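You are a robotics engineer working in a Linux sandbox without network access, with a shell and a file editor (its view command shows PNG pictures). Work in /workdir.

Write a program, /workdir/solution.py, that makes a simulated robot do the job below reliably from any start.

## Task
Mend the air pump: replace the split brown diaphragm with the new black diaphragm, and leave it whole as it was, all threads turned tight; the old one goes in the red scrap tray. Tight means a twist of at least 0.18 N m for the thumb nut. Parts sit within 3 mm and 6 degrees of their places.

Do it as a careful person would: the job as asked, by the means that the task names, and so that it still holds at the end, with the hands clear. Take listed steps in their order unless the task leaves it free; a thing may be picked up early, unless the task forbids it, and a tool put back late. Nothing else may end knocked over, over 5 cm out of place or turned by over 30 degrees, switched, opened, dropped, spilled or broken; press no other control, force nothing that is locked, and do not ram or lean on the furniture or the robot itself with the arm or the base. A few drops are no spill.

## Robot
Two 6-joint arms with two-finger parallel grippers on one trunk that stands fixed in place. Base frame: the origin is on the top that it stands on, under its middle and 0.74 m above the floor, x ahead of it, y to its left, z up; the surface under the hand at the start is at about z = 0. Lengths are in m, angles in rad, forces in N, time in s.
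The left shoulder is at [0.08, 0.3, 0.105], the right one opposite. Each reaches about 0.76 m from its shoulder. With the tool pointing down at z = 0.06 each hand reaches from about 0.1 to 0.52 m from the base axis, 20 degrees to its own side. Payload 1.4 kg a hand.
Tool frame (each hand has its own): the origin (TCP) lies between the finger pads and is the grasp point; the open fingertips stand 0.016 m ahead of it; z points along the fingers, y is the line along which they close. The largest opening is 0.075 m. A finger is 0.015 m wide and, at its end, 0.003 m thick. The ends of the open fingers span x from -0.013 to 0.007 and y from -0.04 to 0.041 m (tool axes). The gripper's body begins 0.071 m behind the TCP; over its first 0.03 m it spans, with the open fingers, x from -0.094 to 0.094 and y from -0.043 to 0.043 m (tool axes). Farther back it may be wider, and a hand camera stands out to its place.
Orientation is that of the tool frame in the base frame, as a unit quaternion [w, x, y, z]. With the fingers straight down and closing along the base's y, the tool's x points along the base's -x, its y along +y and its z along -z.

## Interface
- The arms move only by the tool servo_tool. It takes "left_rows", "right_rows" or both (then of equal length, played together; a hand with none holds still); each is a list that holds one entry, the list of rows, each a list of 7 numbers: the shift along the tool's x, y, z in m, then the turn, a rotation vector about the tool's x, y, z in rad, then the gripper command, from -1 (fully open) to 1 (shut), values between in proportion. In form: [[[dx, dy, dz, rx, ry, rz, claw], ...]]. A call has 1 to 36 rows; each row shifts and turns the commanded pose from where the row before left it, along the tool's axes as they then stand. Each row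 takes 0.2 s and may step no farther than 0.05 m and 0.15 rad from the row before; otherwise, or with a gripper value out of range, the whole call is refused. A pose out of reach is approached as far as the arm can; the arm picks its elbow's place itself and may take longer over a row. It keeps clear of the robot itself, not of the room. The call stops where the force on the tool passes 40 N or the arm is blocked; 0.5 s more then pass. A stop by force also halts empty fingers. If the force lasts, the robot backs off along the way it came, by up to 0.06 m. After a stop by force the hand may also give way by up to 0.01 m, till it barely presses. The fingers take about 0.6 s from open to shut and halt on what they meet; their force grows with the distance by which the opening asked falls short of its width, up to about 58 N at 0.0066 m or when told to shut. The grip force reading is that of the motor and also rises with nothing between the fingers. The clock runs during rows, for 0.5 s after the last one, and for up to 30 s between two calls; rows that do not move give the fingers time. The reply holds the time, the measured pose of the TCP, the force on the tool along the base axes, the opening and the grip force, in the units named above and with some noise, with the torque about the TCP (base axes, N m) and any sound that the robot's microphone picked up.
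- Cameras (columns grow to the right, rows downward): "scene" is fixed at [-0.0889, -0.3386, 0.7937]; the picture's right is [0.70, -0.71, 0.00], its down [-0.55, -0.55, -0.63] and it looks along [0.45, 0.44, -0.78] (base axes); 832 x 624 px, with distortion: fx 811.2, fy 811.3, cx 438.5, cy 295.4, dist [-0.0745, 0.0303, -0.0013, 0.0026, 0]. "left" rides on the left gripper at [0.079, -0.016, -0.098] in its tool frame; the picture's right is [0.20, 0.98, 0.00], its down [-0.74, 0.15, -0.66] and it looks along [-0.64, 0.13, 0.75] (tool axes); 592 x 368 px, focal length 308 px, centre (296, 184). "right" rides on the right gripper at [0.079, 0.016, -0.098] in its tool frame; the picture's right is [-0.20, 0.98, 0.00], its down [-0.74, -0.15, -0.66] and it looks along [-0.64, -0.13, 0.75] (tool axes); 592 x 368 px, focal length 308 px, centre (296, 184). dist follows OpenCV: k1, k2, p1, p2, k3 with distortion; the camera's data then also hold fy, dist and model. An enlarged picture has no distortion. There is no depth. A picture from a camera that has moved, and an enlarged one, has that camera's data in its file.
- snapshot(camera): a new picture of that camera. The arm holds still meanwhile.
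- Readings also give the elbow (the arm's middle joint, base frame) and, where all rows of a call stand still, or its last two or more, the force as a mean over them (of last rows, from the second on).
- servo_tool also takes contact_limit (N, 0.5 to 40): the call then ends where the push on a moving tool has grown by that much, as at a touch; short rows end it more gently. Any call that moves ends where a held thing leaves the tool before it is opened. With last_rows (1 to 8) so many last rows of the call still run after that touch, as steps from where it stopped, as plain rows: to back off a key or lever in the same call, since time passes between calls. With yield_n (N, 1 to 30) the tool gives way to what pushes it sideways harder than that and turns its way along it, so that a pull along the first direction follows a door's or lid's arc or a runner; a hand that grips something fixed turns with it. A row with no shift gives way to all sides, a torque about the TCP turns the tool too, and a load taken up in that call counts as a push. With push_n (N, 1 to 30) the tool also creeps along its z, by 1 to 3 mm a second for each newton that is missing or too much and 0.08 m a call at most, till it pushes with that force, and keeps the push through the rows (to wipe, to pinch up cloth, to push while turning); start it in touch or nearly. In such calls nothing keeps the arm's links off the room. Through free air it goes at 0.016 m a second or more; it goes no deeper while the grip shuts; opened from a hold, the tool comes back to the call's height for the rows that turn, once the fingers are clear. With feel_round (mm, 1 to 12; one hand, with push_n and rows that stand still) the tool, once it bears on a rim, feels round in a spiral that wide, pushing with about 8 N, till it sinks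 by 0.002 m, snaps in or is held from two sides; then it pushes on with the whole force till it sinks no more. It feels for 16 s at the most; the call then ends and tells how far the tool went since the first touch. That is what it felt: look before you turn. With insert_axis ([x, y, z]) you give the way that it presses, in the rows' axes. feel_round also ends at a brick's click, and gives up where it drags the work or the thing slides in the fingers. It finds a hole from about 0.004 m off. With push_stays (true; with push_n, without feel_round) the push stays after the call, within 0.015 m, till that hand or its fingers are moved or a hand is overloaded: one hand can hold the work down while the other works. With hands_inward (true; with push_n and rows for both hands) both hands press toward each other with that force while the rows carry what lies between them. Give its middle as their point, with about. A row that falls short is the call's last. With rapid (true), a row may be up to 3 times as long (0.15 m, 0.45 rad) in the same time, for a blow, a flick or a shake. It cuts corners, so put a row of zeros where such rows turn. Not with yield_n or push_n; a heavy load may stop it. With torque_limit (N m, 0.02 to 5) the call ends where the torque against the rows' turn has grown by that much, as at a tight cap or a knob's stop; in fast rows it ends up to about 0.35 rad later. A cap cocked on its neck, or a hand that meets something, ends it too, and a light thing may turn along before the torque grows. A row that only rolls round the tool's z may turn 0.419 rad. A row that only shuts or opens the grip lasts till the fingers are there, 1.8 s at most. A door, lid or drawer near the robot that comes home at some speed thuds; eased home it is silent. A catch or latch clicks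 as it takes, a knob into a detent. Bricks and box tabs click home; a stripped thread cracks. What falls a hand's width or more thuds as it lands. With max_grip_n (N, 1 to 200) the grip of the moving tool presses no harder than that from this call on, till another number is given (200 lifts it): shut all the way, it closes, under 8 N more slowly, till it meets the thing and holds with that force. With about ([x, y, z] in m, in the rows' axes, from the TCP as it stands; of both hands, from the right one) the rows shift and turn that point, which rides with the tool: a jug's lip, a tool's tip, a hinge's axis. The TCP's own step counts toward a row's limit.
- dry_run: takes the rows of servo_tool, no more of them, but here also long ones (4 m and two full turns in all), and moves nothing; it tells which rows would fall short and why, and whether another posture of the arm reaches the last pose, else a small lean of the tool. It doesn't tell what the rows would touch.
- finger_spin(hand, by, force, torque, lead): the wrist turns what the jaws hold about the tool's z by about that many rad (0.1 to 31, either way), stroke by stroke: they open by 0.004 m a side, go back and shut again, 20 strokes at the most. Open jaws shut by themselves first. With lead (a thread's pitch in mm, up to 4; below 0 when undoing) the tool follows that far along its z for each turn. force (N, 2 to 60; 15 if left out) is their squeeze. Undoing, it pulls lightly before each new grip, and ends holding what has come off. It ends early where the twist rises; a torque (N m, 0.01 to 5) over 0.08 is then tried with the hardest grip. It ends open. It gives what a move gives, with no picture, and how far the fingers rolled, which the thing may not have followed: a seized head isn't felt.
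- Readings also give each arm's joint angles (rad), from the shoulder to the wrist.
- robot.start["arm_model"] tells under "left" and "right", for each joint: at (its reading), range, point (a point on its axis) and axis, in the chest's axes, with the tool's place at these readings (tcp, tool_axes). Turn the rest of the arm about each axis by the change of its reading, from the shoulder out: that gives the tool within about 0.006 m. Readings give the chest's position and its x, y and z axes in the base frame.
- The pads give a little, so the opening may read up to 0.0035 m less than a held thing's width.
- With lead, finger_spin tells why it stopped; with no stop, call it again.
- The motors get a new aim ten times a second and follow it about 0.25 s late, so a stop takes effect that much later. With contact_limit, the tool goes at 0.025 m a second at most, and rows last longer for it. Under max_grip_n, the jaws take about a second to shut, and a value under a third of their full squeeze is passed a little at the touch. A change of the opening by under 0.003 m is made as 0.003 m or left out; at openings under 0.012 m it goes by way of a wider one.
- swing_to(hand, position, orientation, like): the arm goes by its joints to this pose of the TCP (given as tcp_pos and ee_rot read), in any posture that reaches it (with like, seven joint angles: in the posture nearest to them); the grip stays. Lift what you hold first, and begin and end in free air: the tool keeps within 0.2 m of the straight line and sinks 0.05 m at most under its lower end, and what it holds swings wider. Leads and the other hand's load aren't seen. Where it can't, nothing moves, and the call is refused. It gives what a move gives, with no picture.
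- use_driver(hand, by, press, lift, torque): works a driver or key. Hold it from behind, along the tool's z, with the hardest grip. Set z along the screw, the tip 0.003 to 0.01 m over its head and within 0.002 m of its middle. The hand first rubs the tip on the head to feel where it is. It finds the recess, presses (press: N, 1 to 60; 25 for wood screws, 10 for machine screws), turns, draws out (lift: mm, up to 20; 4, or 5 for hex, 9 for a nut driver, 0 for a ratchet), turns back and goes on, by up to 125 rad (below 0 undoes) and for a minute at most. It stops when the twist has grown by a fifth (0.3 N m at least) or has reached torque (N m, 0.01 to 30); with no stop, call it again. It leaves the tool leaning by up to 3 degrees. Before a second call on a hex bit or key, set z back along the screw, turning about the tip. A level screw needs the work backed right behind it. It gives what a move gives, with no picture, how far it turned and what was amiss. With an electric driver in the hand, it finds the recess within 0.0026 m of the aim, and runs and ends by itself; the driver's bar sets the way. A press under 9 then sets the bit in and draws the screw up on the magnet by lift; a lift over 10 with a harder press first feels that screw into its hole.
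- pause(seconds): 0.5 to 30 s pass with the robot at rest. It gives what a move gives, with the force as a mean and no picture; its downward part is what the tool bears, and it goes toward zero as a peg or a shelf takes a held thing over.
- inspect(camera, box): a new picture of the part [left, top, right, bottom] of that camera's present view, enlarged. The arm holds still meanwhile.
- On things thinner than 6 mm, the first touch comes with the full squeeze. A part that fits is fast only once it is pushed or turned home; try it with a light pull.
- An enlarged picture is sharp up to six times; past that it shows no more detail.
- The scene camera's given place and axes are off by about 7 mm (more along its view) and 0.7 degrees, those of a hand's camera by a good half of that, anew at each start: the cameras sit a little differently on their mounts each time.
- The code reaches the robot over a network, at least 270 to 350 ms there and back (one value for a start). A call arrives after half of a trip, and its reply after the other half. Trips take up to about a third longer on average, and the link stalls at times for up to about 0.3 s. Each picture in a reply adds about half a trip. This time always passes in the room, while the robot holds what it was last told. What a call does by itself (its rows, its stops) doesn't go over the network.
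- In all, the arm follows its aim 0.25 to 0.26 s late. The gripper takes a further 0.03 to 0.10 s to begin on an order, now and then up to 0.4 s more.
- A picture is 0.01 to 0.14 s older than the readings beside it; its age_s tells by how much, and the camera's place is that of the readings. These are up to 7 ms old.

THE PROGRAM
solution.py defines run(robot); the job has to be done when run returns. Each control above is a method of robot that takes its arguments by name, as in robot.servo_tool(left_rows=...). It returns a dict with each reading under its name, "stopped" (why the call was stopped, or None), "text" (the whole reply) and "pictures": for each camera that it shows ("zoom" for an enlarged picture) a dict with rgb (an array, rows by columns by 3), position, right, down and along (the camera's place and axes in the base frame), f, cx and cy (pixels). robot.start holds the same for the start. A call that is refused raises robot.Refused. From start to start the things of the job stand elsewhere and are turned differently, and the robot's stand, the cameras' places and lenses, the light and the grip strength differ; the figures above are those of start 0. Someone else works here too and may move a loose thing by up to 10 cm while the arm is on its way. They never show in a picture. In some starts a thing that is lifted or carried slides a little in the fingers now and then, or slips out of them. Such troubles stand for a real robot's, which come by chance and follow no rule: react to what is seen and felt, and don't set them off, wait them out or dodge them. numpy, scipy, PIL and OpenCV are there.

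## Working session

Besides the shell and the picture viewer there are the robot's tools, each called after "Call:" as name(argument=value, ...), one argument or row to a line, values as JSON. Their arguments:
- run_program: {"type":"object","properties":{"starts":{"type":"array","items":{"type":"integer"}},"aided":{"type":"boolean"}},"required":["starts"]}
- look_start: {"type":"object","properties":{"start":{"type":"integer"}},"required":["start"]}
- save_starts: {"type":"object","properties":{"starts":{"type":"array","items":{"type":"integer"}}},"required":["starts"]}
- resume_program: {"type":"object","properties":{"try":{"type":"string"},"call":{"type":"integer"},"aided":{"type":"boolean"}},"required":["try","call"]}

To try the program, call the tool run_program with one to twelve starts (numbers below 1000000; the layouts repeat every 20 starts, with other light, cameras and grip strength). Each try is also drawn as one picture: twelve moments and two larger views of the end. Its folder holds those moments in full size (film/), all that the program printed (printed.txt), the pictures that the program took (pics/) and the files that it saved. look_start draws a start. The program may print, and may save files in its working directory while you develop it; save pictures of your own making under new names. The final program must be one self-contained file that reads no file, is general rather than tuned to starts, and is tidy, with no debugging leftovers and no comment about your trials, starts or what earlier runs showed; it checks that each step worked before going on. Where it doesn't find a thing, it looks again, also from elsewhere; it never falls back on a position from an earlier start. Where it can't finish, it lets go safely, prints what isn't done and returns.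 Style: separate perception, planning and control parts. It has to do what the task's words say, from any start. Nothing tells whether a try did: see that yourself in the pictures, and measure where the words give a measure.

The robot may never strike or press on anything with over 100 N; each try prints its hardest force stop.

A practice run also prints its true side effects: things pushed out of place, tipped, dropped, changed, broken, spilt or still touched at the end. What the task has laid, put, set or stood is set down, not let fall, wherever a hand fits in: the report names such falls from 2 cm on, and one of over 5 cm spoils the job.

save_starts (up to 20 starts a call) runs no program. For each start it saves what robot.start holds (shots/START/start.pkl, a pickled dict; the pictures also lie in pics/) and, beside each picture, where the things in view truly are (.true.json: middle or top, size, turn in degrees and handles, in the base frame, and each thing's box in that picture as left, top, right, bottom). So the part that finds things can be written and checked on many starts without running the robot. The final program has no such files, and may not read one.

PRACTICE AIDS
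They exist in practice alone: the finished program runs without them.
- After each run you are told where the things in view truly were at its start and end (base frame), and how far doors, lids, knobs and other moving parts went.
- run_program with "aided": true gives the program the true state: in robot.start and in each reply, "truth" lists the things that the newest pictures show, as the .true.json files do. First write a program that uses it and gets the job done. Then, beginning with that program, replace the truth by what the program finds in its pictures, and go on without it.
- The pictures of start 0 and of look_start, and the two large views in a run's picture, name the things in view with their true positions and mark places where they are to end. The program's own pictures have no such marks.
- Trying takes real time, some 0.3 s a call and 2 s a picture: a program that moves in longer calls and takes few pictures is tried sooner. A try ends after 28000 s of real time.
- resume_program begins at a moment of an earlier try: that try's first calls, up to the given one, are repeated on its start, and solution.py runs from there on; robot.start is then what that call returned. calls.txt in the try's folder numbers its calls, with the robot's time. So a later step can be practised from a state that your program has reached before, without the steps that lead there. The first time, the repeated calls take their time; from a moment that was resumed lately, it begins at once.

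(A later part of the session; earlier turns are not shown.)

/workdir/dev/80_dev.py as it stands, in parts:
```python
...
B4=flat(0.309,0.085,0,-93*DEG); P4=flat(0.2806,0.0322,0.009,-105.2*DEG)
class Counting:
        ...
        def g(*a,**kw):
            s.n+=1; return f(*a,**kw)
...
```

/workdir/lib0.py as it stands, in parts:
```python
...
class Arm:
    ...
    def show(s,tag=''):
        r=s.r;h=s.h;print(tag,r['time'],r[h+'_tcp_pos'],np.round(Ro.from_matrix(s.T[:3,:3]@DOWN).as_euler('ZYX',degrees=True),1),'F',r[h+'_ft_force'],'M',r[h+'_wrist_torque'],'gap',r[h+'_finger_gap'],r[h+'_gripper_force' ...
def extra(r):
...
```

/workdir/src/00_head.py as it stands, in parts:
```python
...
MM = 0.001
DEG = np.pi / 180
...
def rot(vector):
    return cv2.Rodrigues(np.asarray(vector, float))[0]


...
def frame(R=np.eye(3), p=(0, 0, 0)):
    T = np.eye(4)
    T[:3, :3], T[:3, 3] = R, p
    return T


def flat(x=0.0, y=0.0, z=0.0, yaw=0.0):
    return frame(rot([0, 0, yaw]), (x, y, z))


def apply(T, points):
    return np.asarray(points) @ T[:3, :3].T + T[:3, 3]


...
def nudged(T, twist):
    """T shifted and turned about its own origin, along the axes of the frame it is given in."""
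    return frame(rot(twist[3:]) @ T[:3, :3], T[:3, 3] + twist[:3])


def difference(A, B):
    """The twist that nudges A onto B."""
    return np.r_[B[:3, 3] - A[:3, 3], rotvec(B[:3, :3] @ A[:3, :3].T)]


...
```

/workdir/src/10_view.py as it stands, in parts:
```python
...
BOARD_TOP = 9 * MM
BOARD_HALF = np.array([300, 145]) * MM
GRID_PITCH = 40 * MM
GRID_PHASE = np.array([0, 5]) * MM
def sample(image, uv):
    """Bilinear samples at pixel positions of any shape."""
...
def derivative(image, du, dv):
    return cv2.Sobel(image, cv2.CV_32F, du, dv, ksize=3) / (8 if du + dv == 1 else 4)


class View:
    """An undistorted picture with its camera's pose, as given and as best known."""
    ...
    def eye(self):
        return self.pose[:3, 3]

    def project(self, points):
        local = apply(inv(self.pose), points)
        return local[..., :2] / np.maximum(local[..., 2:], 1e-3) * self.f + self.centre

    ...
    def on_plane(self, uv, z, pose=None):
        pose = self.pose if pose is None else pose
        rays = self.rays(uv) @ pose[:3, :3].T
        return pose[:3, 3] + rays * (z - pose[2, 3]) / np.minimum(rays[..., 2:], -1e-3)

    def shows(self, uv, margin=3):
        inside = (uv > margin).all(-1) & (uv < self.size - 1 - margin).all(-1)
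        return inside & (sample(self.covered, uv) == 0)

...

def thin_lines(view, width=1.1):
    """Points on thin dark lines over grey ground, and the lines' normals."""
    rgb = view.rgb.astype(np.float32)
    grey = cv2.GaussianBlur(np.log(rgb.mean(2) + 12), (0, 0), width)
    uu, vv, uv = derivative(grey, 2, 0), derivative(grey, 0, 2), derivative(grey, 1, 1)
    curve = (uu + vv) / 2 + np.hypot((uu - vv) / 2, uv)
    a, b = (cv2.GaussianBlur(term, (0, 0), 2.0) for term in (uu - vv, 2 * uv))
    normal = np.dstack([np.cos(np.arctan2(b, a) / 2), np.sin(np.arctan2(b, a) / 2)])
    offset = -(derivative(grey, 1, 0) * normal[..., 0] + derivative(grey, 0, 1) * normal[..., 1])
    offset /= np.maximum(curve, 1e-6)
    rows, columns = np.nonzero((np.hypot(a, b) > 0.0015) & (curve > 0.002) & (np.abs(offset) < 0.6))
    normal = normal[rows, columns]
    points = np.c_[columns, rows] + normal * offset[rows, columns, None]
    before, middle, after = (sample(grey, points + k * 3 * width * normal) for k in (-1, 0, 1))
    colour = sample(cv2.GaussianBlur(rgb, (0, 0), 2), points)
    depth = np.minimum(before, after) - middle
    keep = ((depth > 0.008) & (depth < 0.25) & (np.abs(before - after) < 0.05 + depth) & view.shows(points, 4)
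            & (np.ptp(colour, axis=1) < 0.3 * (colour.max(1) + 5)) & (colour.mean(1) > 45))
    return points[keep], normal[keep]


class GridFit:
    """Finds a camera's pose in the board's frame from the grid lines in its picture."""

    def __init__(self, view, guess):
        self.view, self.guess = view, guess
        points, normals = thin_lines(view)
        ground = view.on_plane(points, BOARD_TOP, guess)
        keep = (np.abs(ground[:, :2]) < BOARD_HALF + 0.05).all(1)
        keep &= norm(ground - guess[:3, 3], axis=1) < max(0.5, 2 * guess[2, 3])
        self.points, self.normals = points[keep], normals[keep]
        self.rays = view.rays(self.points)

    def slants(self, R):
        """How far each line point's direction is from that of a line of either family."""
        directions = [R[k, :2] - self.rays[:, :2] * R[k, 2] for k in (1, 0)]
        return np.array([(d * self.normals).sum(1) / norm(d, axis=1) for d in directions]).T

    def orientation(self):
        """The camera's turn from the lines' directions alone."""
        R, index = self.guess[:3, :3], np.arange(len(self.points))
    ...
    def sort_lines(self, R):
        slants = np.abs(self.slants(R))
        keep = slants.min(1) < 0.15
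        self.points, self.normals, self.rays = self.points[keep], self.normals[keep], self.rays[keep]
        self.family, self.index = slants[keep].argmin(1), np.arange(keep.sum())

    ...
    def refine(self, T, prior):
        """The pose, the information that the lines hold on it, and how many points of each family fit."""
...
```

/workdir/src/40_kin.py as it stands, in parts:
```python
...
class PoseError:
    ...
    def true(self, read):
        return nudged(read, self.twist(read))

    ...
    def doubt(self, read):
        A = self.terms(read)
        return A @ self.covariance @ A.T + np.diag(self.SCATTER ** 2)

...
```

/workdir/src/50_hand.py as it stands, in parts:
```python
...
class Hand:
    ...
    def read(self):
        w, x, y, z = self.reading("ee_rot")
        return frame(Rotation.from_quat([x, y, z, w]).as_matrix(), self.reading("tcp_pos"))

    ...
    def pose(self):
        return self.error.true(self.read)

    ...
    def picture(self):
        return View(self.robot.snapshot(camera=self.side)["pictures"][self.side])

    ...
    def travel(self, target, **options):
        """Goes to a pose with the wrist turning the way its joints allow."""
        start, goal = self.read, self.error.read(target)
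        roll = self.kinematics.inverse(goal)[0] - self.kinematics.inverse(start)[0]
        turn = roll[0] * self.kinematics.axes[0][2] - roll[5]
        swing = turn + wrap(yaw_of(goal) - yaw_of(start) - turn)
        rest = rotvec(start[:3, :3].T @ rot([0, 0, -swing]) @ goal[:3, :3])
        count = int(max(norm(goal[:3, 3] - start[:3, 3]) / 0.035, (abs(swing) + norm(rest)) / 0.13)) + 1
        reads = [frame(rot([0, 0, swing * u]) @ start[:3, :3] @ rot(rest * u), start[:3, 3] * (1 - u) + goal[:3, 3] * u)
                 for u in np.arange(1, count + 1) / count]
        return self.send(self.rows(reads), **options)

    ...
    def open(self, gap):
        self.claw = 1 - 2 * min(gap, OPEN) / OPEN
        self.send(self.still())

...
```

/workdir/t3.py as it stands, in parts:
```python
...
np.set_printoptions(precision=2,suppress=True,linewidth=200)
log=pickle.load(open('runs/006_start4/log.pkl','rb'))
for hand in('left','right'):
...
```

View /workdir/v/a.png

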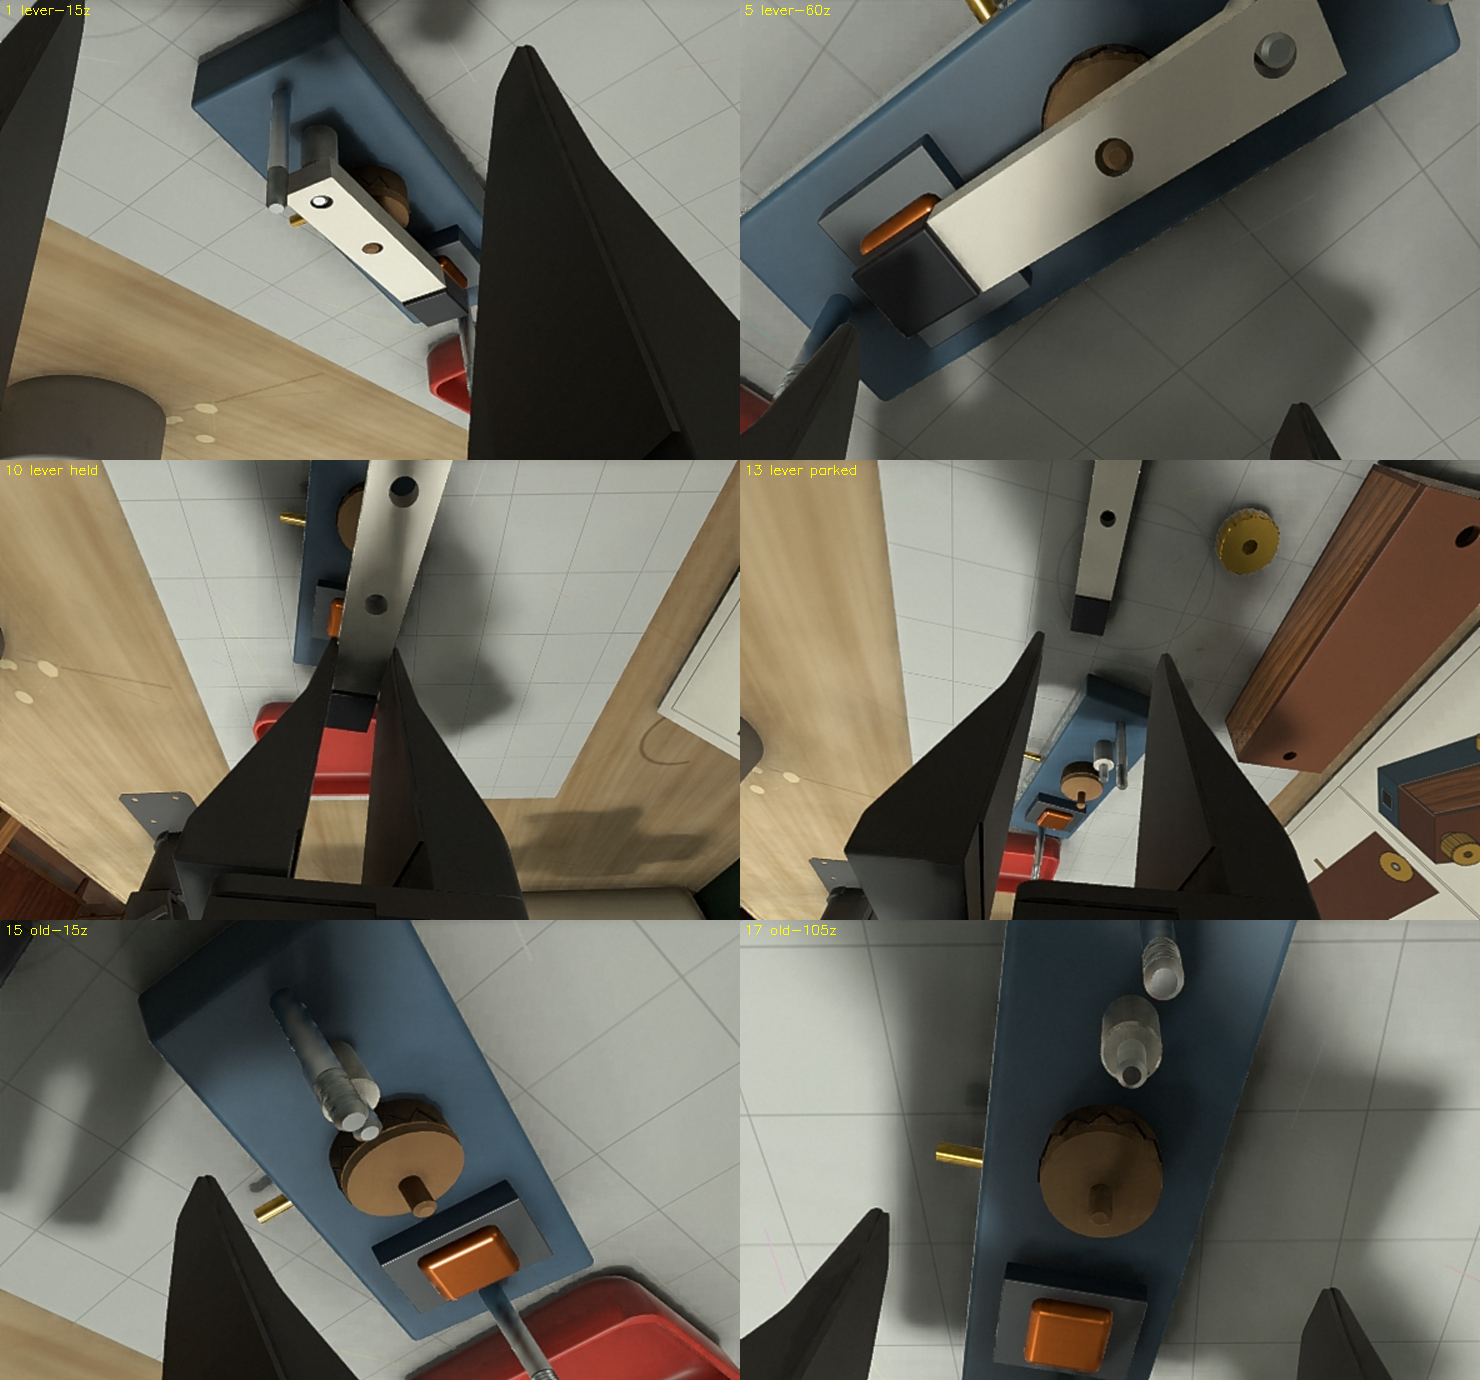

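```bash
cd /workdir && sed -i 's/turn = roll\[0\] \* self.kinematics.axes\[0\]\[2\] - roll\[5\]/turn = (roll * self.kinematics.axes[:, 2])[[0, 5]].sum()/' src/50_hand.py && cat > off.py <<'EOF'
import glob,pickle,json,sys,time
exec(''.join(open(f).read() for f in sorted(glob.glob('/workdir/src/*.py')))+open('/workdir/dev/80_dev.py').read())
def loadlog(run): return pickle.load(open(glob.glob(f'/workdir/runs/{run}*/log.pkl')[0],'rb'))
def mkview(e):
    T=e['given']; v=View(dict(f=e['f'],cx=e['centre'][0]+.5,cy=e['centre'][1]+.5,rgb=e['rgb'],right=T[:3,0],down=T[:3,1],along=T[:3,2],position=T[:3,3])); v.pose=e['pose'].copy(); v.registered=e['registered']; v.tool=v.pose@inv(e['mount']); return v
def canvas(v,sc=2): return cv2.resize(v.rgb[:,:,::-1],None,fx=sc,fy=sc,interpolation=cv2.INTER_CUBIC)
def dots(im,uv,col,sc=2,r=10):
    for u in uv:
        if np.abs(u).max()<5000: cv2.circle(im,tuple(int(x) for x in((u+.5)*sc-.5)*16),r,col,-1,cv2.LINE_AA,4)
def drawgrid(im,v,B,sc=2):
    P=[[x,y,.009] for x in np.arange(-.28,.281,.04) for y in np.arange(-.145,.145,.004)]+[[x,y,.009] for y in np.arange(-.115,.13,.04) for x in np.arange(-.3,.3,.004)]
    dots(im,v.project(apply(B,P)),(255,0,255),sc,9)
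def tile(ims,cols,out):
    h=max(i.shape[0] for i in ims); w=max(i.shape[1] for i in ims); M=np.zeros(((len(ims)+cols-1)//cols*h,cols*w,3),np.uint8)
    for k,i in enumerate(ims): M[k//cols*h:k//cols*h+i.shape[0],k%cols*w:k%cols*w+i.shape[1]]=i
    cv2.imwrite(out,M)
EOF
cat > t9.py <<'EOF'
exec(open('off.py').read())
log=loadlog('013'); ims=[]
for i in(11,13):
    v=mkview(log[i]); im=canvas(v); drawgrid(im,v,B4); g=GridFit(v,inv(B4)@v.pose); dots(im,g.points,(0,255,0),2,7); ims.append(im)
    R=g.orientation(); g.sort_lines(R); T,info,c=g.refine(inv(B4)@v.pose,np.eye(6)); print(c,len(g.points),np.sqrt(np.diag(inv(info)))*[1e3,1e3,1e3,57,57,57])
tile(ims,1,'v/a.png')
EOF
python3 t9.py
```

```text
[336 589] 1701 [0.39 0.42 0.32 0.09 0.11 0.06]
[356 500] 1549 [0.43 0.38 0.33 0.08 0.14 0.08]
```

View /workdir/v/a.png

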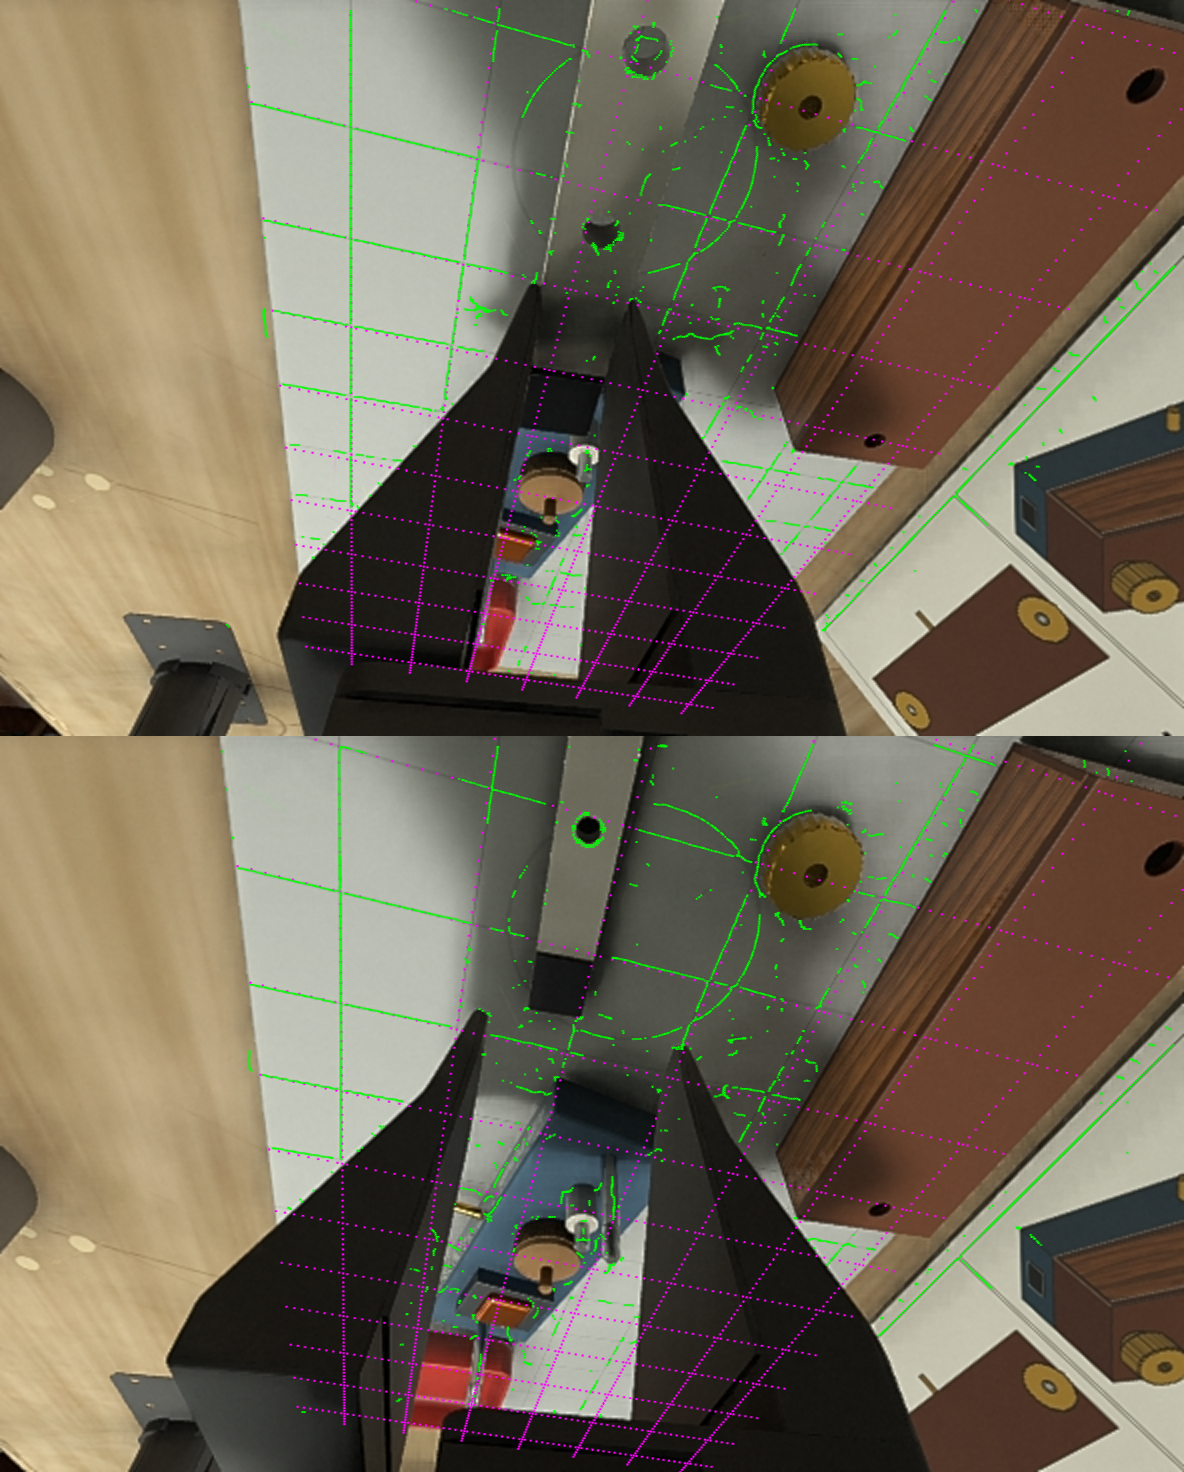

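```bash
cd /workdir && python3 - <<'EOF'
s=open('src/10_view.py').read()
s=s[:s.index('def thin_lines')]+'''def thin_lines(view, width=1.1):
    """Points on thin dark lines over grey ground, and the lines' normals."""
    rgb = view.rgb.astype(np.float32)
    grey = cv2.GaussianBlur(np.log(rgb.mean(2) + 12), (0, 0), width)
    uu, vv, uv = derivative(grey, 2, 0), derivative(grey, 0, 2), derivative(grey, 1, 1)
    curve = (uu + vv) / 2 + np.hypot((uu - vv) / 2, uv)
    a, b = (cv2.GaussianBlur(term, (0, 0), 2.0) for term in (uu - vv, 2 * uv))
    normal = np.dstack([np.cos(np.arctan2(b, a) / 2), np.sin(np.arctan2(b, a) / 2)])
    offset = -(derivative(grey, 1, 0) * normal[..., 0] + derivative(grey, 0, 1) * normal[..., 1])
    offset /= np.maximum(curve, 1e-6)
    ridge = (np.hypot(a, b) > 0.0015) & (curve > 0.002) & (np.abs(offset) < 0.6)
    _, labels = cv2.connectedComponents(ridge.astype(np.uint8))
    rows, columns = np.nonzero(ridge & (np.bincount(labels.ravel())[labels] >= 8))
    normal = normal[rows, columns]
    points = np.c_[columns, rows] + normal * offset[rows, columns, None]
    before, middle, after = (sample(grey, points + k * 3 * width * normal) for k in (-1, 0, 1))
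    colour = sample(cv2.GaussianBlur(rgb, (0, 0), 2), points)
    depth = np.minimum(before, after) - middle
    keep = ((depth > 0.008) & (depth < 0.25) & (np.abs(before - after) < 0.05 + depth) & view.shows(points, 4)
            & (np.ptp(colour, axis=1) < 0.3 * (colour.max(1) + 5)) & (colour.mean(1) > 45))
    return points[keep], normal[keep]


class GridFit:
    """Finds a camera's pose in the board's frame from the grid lines in its picture."""

    def __init__(self, view, guess, doubt):
        self.view, self.guess, self.doubt, self.prior = view, guess, doubt, inv(doubt)
        points, normals = thin_lines(view)
        ground = view.on_plane(points, BOARD_TOP, guess)
        keep = (np.abs(ground[:, :2]) < BOARD_HALF + 0.01 + 3 * np.sqrt(doubt[0, 0])).all(1)
        keep &= norm(ground - guess[:3, 3], axis=1) < max(0.5, 2 * guess[2, 3])
        self.rays, self.normals, self.index = view.rays(points[keep]), normals[keep], np.arange(keep.sum())

    def slants(self, R, family=None):
        """How far each point's direction is from that of the grid lines of the nearer family, and that family."""
        directions = [R[k, :2] - self.rays[:, :2] * R[k, 2] for k in (1, 0)]
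        slants = np.array([(d * self.normals).sum(1) / norm(d, axis=1) for d in directions]).T
        family = np.abs(slants).argmin(1) if family is None else family
        return slants[self.index, family], family

    def slopes(self, R, family):
        rays = self.rays @ R.T
        return rays[self.index, family] / -np.minimum(rays[:, 2], -1e-3)

    def orientation(self):
        """The camera's turn from the lines' directions alone."""
        R = self.guess[:3, :3]
        for scale in (0.2, 0.15, 0.1, 0.07, 0.05, 0.04):
            error, family = self.slants(R)
            J = np.array([self.slants(rot(1e-4 * axis) @ R, family)[0] - error for axis in np.eye(3)]).T / 1e-4
            weighted = J.T / (1 + (error / scale) ** 2) ** 2
            R = rot(-np.linalg.solve(weighted @ J + 0.5 * np.eye(3), weighted @ error)) @ R
        return R

    def placed(self, R, pivot):
        """The camera, so turned about the pivot, shifted to agree with the lines' spacing and phase."""
        near = apply(self.guess, pivot) - R @ pivot
        slant, family = self.slants(R)
        slopes = self.slopes(R, family)
        heights = near[2] - BOARD_TOP + np.linspace(-3, 3, 31) * min(np.sqrt(self.doubt[2, 2]), 8 * MM)
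        waves = np.array([np.exp(2j * np.pi * heights[:, None] * slopes[(family == k) & (np.abs(slant) < 0.15)]
                                 / GRID_PITCH).sum(1) for k in (0, 1)])
        best = np.abs(waves).sum(0).argmax()
        xy = GRID_PHASE - np.angle(waves[:, best]) / (2 * np.pi) * GRID_PITCH
        return frame(R, np.r_[xy + GRID_PITCH * np.round((near[:2] - xy) / GRID_PITCH), heights[best] + BOARD_TOP])

    def misses(self, T, family, lines):
        planes = np.zeros((len(lines), 3))
        planes[self.index, family], planes[:, 2] = T[2, 3] - BOARD_TOP, lines - T[:2, 3][family]
        planes = planes @ T[:3, :3]
        return (planes * self.rays).sum(1) / norm(planes[:, :2], axis=1) * self.view.f

    def refine(self, T):
        """A score, the pose, the information that the lines hold on it, and how many points of each family fit."""
        for scale in (8, 6, 4, 3, 2, 1.5, 1, 0.7, 0.5):
            slant, family = self.slants(T[:3, :3])
            place = T[:2, 3][family] + self.slopes(T[:3, :3], family) * (T[2, 3] - BOARD_TOP)
            lines = GRID_PHASE[family] + GRID_PITCH * np.round((place - GRID_PHASE[family]) / GRID_PITCH)
            error = self.misses(T, family, lines)
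            J = np.array([self.misses(nudged(T, 1e-5 * step), family, lines) - error for step in np.eye(6)]).T / 1e-5
            weights = 1 / (1 + (error / scale) ** 2 + (slant / 0.12) ** 4) ** 2
            weighted = J.T * weights / (4 * max(scale, 1) ** 2)
            off, information = difference(T, self.guess), weighted @ J
            T = nudged(T, np.linalg.solve(information + self.prior, self.prior @ off - weighted @ error))
        counts = np.bincount(family[(np.abs(error) < 0.8) & (np.abs(slant) < 0.15)], minlength=2)
        return weights.sum() - off @ self.prior @ off, T, information, counts


def register(view, board, doubt, pivot):
    """Sets the view's pose from the grid and returns its covariance, or None if the grid is not made out.

    `doubt` is the covariance of the view's present pose, and `pivot` the point that is best known in it.
    """
    spin = np.kron(np.eye(2), board[:3, :3])
    grid = GridFit(view, inv(board) @ view.pose, spin.T @ doubt @ spin)
    if len(grid.index) < 80:
        return None
    starts = grid.guess, grid.placed(grid.guess[:3, :3], pivot), grid.placed(grid.orientation(), pivot)
    _, T, information, counts = max((grid.refine(start) for start in starts), key=lambda result: result[0])
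    off = difference(grid.guess, T)
    if counts.min() < 40 or counts.sum() < 0.4 * len(grid.index) or off @ grid.prior @ off > 60:
        return None
    view.pose, view.registered = board @ T, True
    return spin @ inv(information + 0.01 * grid.prior) @ spin.T
'''
open('src/10_view.py','w').write(s)
EOF
cat > t9.py <<'EOF'
exec(open('off.py').read())
rng=np.random.default_rng(0); V=[]
for r in('009','010','011','012','013'):
    V+=[(r,i,mkview(e),B4,e['mount']) for i,e in enumerate(loadlog(r)) if e['f']<400]
for s in(3,14,15):
    b=[t for t in json.load(open(f'shots/{s}/pics/000_scene.true.json'))['things'] if 'board' in t['name']][0]; B=flat(*b['centre'][:2],0,b['yaw']*DEG)
    for i,(tag,h,r,p,T) in enumerate(pickle.load(open(f'runs/008_start{s}/log.pkl','rb'))):
        v=View(p); v.pose=T; V.append((s,i,v,B,V[0][4]))
for sig in([1.7*MM]*3+[.008]*3,[7*MM]*3+[.04]*3):
    bad=0;none=0;t=time.time(); sig=np.array(sig); fr=[]
    for r,i,v,B,M in V:
        T0=v.pose.copy(); tool=T0@inv(M); res=[]
        for k in range(3):
            g=nudged(tool,rng.normal(size=6)*sig*(1 if k else 0)); v.pose=g@M; lever=np.eye(6); lever[:3,3:]=np.cross(np.eye(3),v.eye-g[:3,3]).T
            c=register(v,B,lever@np.diag(sig**2)@lever.T,inv(M)[:3,3]); res.append(None if c is None else difference(tool,v.pose@inv(M)))
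        v.pose=T0
        if any(x is None or norm(x[:3])>.001 for x in res): print(r,i,[None if x is None else np.round(x*[1e3,1e3,1e3,57,57,57],1).tolist() for x in res])
    print('time',(time.time()-t)/len(V)/3,len(V))
EOF
python3 t9.py
```

```text
013 11 [None, None, None]
013 13 [None, None, None]
3 0 [None, None, None]
3 6 [None, None, None]
3 7 [None, None, None]
3 8 [None, None, None]
3 9 [None, None, None]
3 11 [[-1.8, -1.2, -0.9, 0.5, -0.8, 0.2], [-1.9, -1.1, -1.0, 0.4, -0.8, 0.2], [-1.7, -1.2, -0.9, 0.4, -0.7, 0.2]]
3 15 [None, None, None]
3 18 [[-0.9, -0.5, 0.9, 0.4, -0.5, -0.2], [-0.5, -0.5, 1.0, 0.4, -0.3, -0.2], [-0.4, -0.0, 0.9, 0.2, -0.3, -0.3]]
3 19 [None, None, None]
3 22 [None, None, None]
3 23 [None, None, None]
3 28 [None, None, None]
3 31 [None, None, None]
14 18 [None, None, None]
14 21 [None, None, None]
15 9 [[-0.2, 0.1, -0.2, -0.0, -0.1, -0.0], [-0.9, 0.9, -0.4, -0.2, -0.4, -0.2], [0.8, -0.6, 0.1, 0.1, 0.3, 0.1]]
15 10 [[-1.0, -0.1, -0.2, -0.1, -0.4, 0.2], [-1.0, -0.1, -0.2, -0.0, -0.4, 0.2], [-0.8, 0.0, -0.1, -0.1, -0.3, 0.1]]
15 17 [[-1.0, 0.2, -0.2, -0.0, -0.5, -0.1], [-0.6, 0.1, -0.1, -0.0, -0.3, -0.0], [-0.8, 0.3, -0.2, -0.1, -0.4, -0.1]]
15 29 [[-0.9, -0.0, 0.1, 0.0, -0.3, 0.1], [-0.9, -0.1, 0.1, 0.0, -0.3, 0.1], [-1.0, -0.0, 0.1, -0.0, -0.3, 0.1]]
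time 0.09780807060589321 139
012 4 [[0.4, -1.0, -1.8, 0.2, 0.4, -0.1], [0.3, -0.7, -0.9, 0.1, 0.2, -0.1], [0.5, -1.1, -1.9, 0.2, 0.5, -0.1]]
013 11 [None, None, None]
013 13 [None, None, None]
013 20 [[-0.1, -0.0, 0.0, 0.0, -0.1, 0.0], [-0.1, -0.0, 0.0, 0.0, -0.1, 0.0], [39.8, -2.1, 0.0, 0.0, -0.1, 0.0]]
3 0 [None, None, None]
3 3 [None, [-0.1, -0.1, -0.1, 0.0, -0.0, 0.0], None]
3 5 [[0.1, 0.0, -0.0, -0.0, 0.0, -0.0], [0.2, -0.0, -0.0, 0.0, 0.1, -0.0], [39.9, -0.1, -0.1, 0.0, -0.0, 0.0]]
3 6 [None, None, None]
3 7 [None, None, None]
3 8 [None, None, None]
3 9 [None, None, None]
3 11 [[-2.3, -1.5, -1.0, 0.6, -1.0, 0.2], [-2.3, -1.6, -1.0, 0.6, -1.0, 0.2], [-2.3, -1.5, -1.0, 0.6, -1.0, 0.2]]
3 12 [None, None, [-0.1, -0.1, -0.0, 0.1, -0.0, 0.0]]
3 13 [None, None, None]
3 14 [None, None, [0.0, 0.0, 0.0, -0.0, 0.0, -0.0]]
3 15 [None, None, None]
3 16 [None, None, [0.0, 0.1, -0.0, -0.0, 0.0, 0.0]]
3 18 [[-1.7, -0.9, 0.7, 0.5, -0.8, -0.1], None, [-1.6, -0.8, 0.7, 0.5, -0.8, -0.1]]
3 19 [None, None, None]
3 22 [None, None, None]
3 23 [None, None, None]
3 24 [None, [0.0, 0.0, -0.0, -0.0, 0.0, -0.0], None]
3 28 [None, None, [-7.4, -0.9, 1.5, 1.2, -3.4, 1.0]]
3 29 [None, [0.1, 0.1, -0.0, -0.0, 0.0, -0.0], [0.1, 0.0, -0.0, -0.0, 0.0, -0.0]]
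3 30 [None, [0.0, -39.9, -0.0, -0.0, -0.0, -0.0], [-0.1, 0.0, -0.1, 0.0, -0.0, -0.0]]
3 31 [None, None, None]
14 9 [[-0.2, -0.2, -0.5, 0.1, -0.3, -0.0], [-0.5, -0.5, -0.9, 0.1, -0.4, 0.0], [-0.4, -0.2, -0.7, 0.1, -0.3, -0.0]]
14 18 [None, None, None]
14 21 [[20.5, 2.8, -6.1, -2.3, 2.8, -0.9], [-19.4, 2.1, -6.1, -2.3, 2.9, -0.9], [20.5, 2.8, -6.0, -2.2, 2.9, -0.9]]
14 22 [[0.0, 0.1, 0.0, -0.0, 0.0, -0.0], None, [-0.0, 0.1, 0.0, -0.0, -0.0, -0.0]]
15 5 [[0.1, 0.0, -0.1, -0.0, 0.0, -0.0], [-39.8, 0.0, -0.0, -0.0, 0.1, -0.0], [0.1, 0.1, -0.0, -0.0, 0.0, -0.0]]
15 10 [[0.1, 0.0, 0.0, -0.0, 0.1, -0.0], [-1.1, -0.1, -0.3, -0.1, -0.4, 0.2], [-1.2, -0.2, -0.3, -0.0, -0.4, 0.2]]
15 14 [None, [-0.1, 0.1, -0.1, -0.0, -0.1, -0.0], None]
15 17 [[0.1, 0.1, -0.0, -0.0, 0.1, -0.0], [0.2, 0.1, 0.0, -0.1, 0.1, -0.0], [-1.2, 0.2, -0.3, -0.0, -0.6, -0.1]]
15 23 [[0.2, 0.0, 0.1, -0.0, 0.1, 0.0], None, [0.1, 0.0, 0.1, -0.0, 0.1, 0.0]]
15 28 [[0.2, -0.0, -0.1, -0.0, 0.1, -0.0], [-0.9, -0.4, -0.3, 0.1, -0.4, 0.1], [0.2, -0.0, -0.1, -0.0, 0.1, -0.0]]
15 29 [[0.1, 0.0, -0.0, 0.0, 0.0, -0.0], [0.1, 0.1, -0.0, -0.0, 0.0, -0.0], [-1.1, -0.0, 0.1, -0.0, -0.3, 0.1]]
time 0.11048008326432117 139
```

```bash
cd /workdir && cat > t10.py <<'EOF'
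exec(open('off.py').read())
ims=[]
for s,ii in((3,(0,7,11,28)),(14,(18,21))):
    b=[t for t in json.load(open(f'shots/{s}/pics/000_scene.true.json'))['things'] if 'board' in t['name']][0]; B=flat(*b['centre'][:2],0,b['yaw']*DEG)
    log=pickle.load(open(f'runs/008_start{s}/log.pkl','rb'))
    for i in ii:
        v=View(log[i][3]); v.pose=log[i][4]; sc=1.3; im=canvas(v,sc); drawgrid(im,v,B,sc); dots(im,thin_lines(v)[0],(0,255,0),sc,7); ims.append(im)
        g=GridFit(v,inv(B)@v.pose,np.diag([.003]*3+[.01]*3)**2); r=g.refine(g.guess); print(s,i,r[0],r[3],len(g.index),np.sqrt(np.diag(inv(r[2])))*[1e3,1e3,1e3,57,57,57])
tile(ims,2,'v/a.png')
EOF
python3 t10.py
```

```text
3 0 950.9511610141968 [752 946] 4977 [0.38 0.55 0.23 0.12 0.1  0.04]
3 7 842.6181568211168 [756 809] 4467 [0.4  0.6  0.36 0.13 0.09 0.04]
3 11 721.838162687644 [617 660] 2567 [0.45 0.59 0.3  0.14 0.12 0.04]
3 28 553.6564142298312 [619 726] 3516 [0.75 1.2  0.39 0.27 0.2  0.06]
14 18 436.87212373712737 [248 352] 2952 [0.81 1.24 0.52 0.3  0.19 0.11]
14 21 272.1152515678107 [350 172] 1679 [1.56 9.45 1.63 1.13 0.5  0.35]
```

View /workdir/v/a.png

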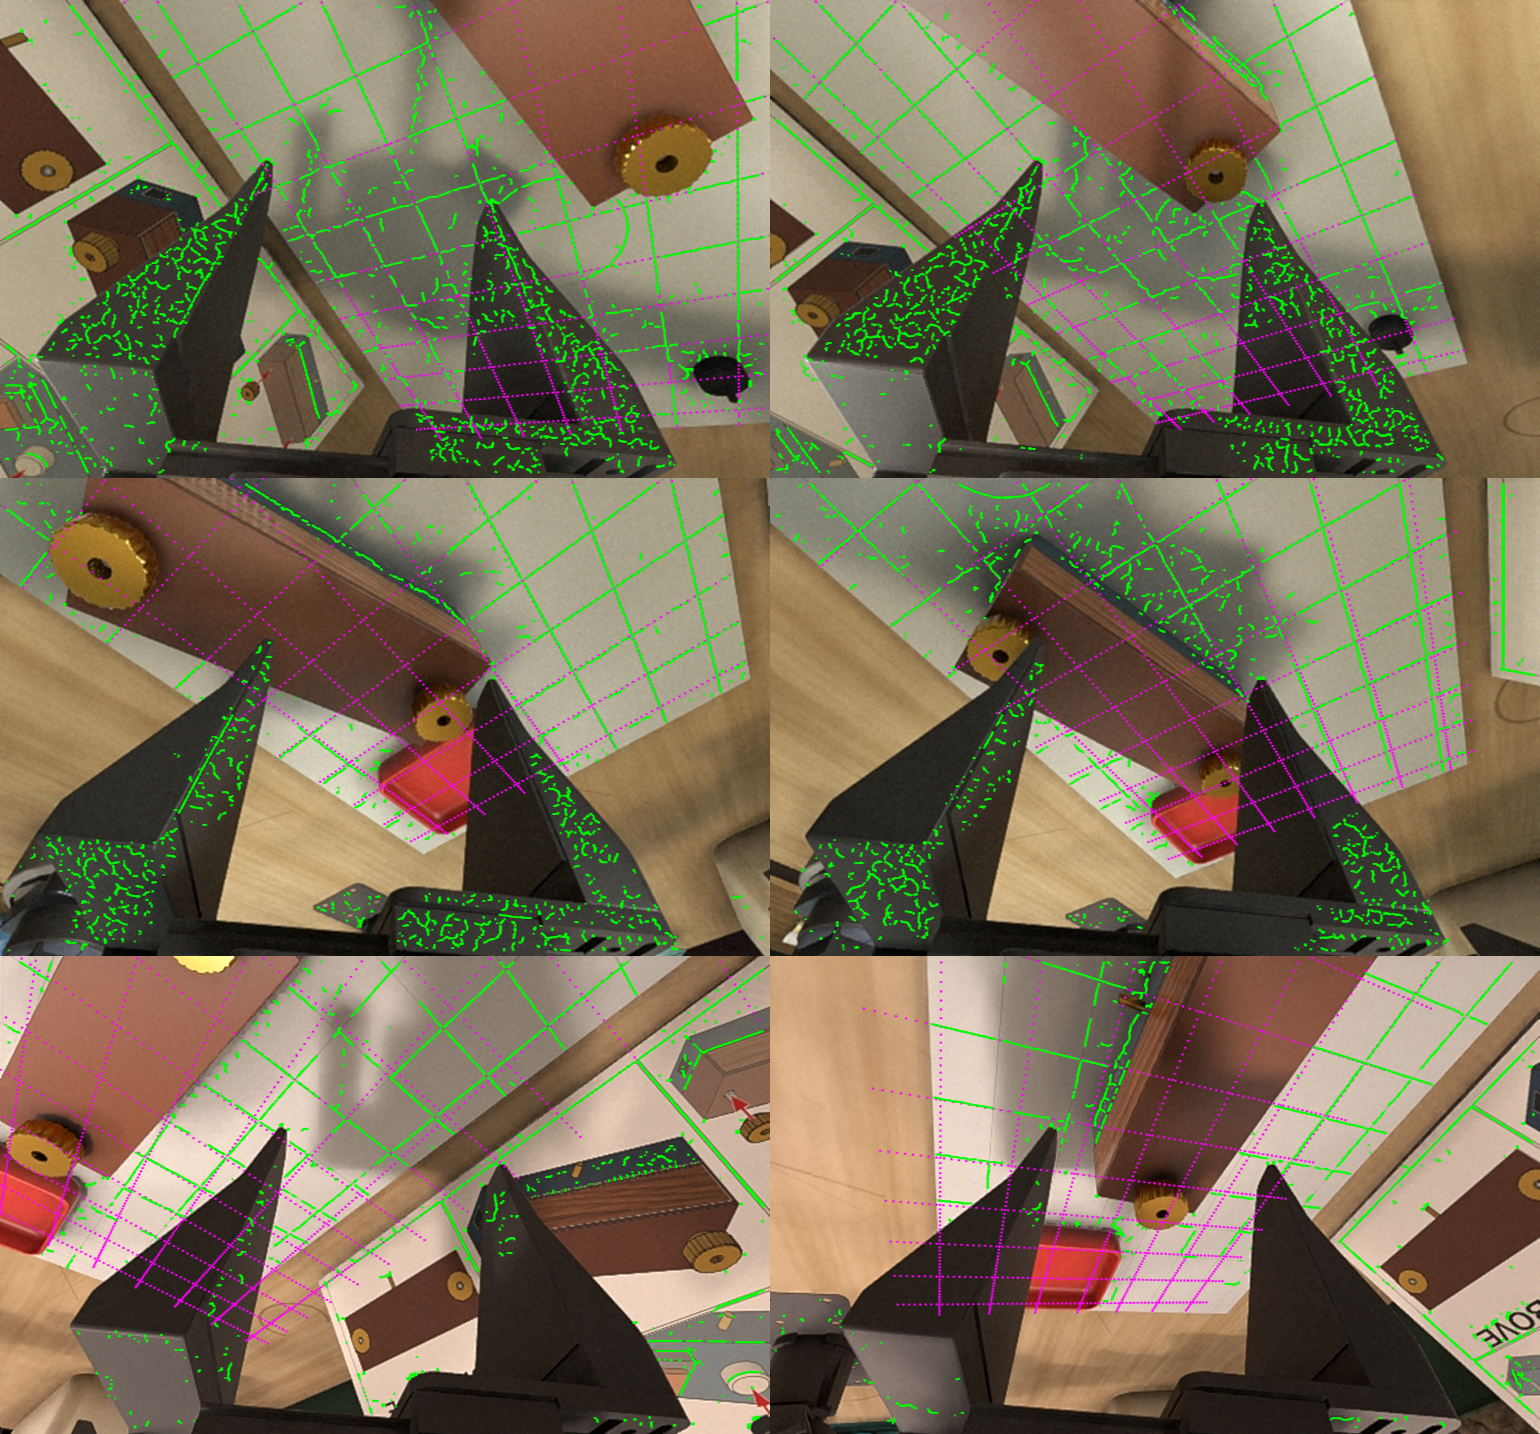

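```bash
cd /workdir && cat > t11.py <<'EOF'
exec(open('off.py').read())
from lib0 import pose
log=pickle.load(open('runs/006_start4/log.pkl','rb')); ims=[]
for i,(tag,cam,box,r,p) in enumerate(log):
    if box is None or p['f']<400:
        print(i,tag,cam,r[cam+'_finger_gap'])
        if cam=='left':
            im=canvas(View(p),1.3); im=(255*(im/255.)**.6).astype(np.uint8)
            for x in range(0,592,50): cv2.putText(im,str(x),(int(x*1.3),10),0,.35,(0,255,255)); cv2.line(im,(int(x*1.3),0),(int(x*1.3),480),(0,255,255),1) if 0 else None
            dots(im,np.array([[x,y] for x in range(0,592,50) for y in range(0,368,50)]),(0,255,255),1.3,20); ims.append(im)
tile(ims[:6],2,'v/a.png')
EOF
python3 t11.py
```

```text
0 -1 left 0.075
2 -0.6 left 0.0601
3 -0.2 left 0.045
4 0.2 left 0.0301
5 0.6 left 0.0149
6 1 left 0.0
8 -1 right 0.075
10 -0.6 right 0.0601
11 -0.2 right 0.045
12 0.2 right 0.0301
13 0.6 right 0.0149
14 1 right 0.0
16 ('side', 0) right 0.0747
18 ('side', -45) right 0.0747
20 ('side', -90) right 0.0747
22 ('side', -135) right 0.0747
```

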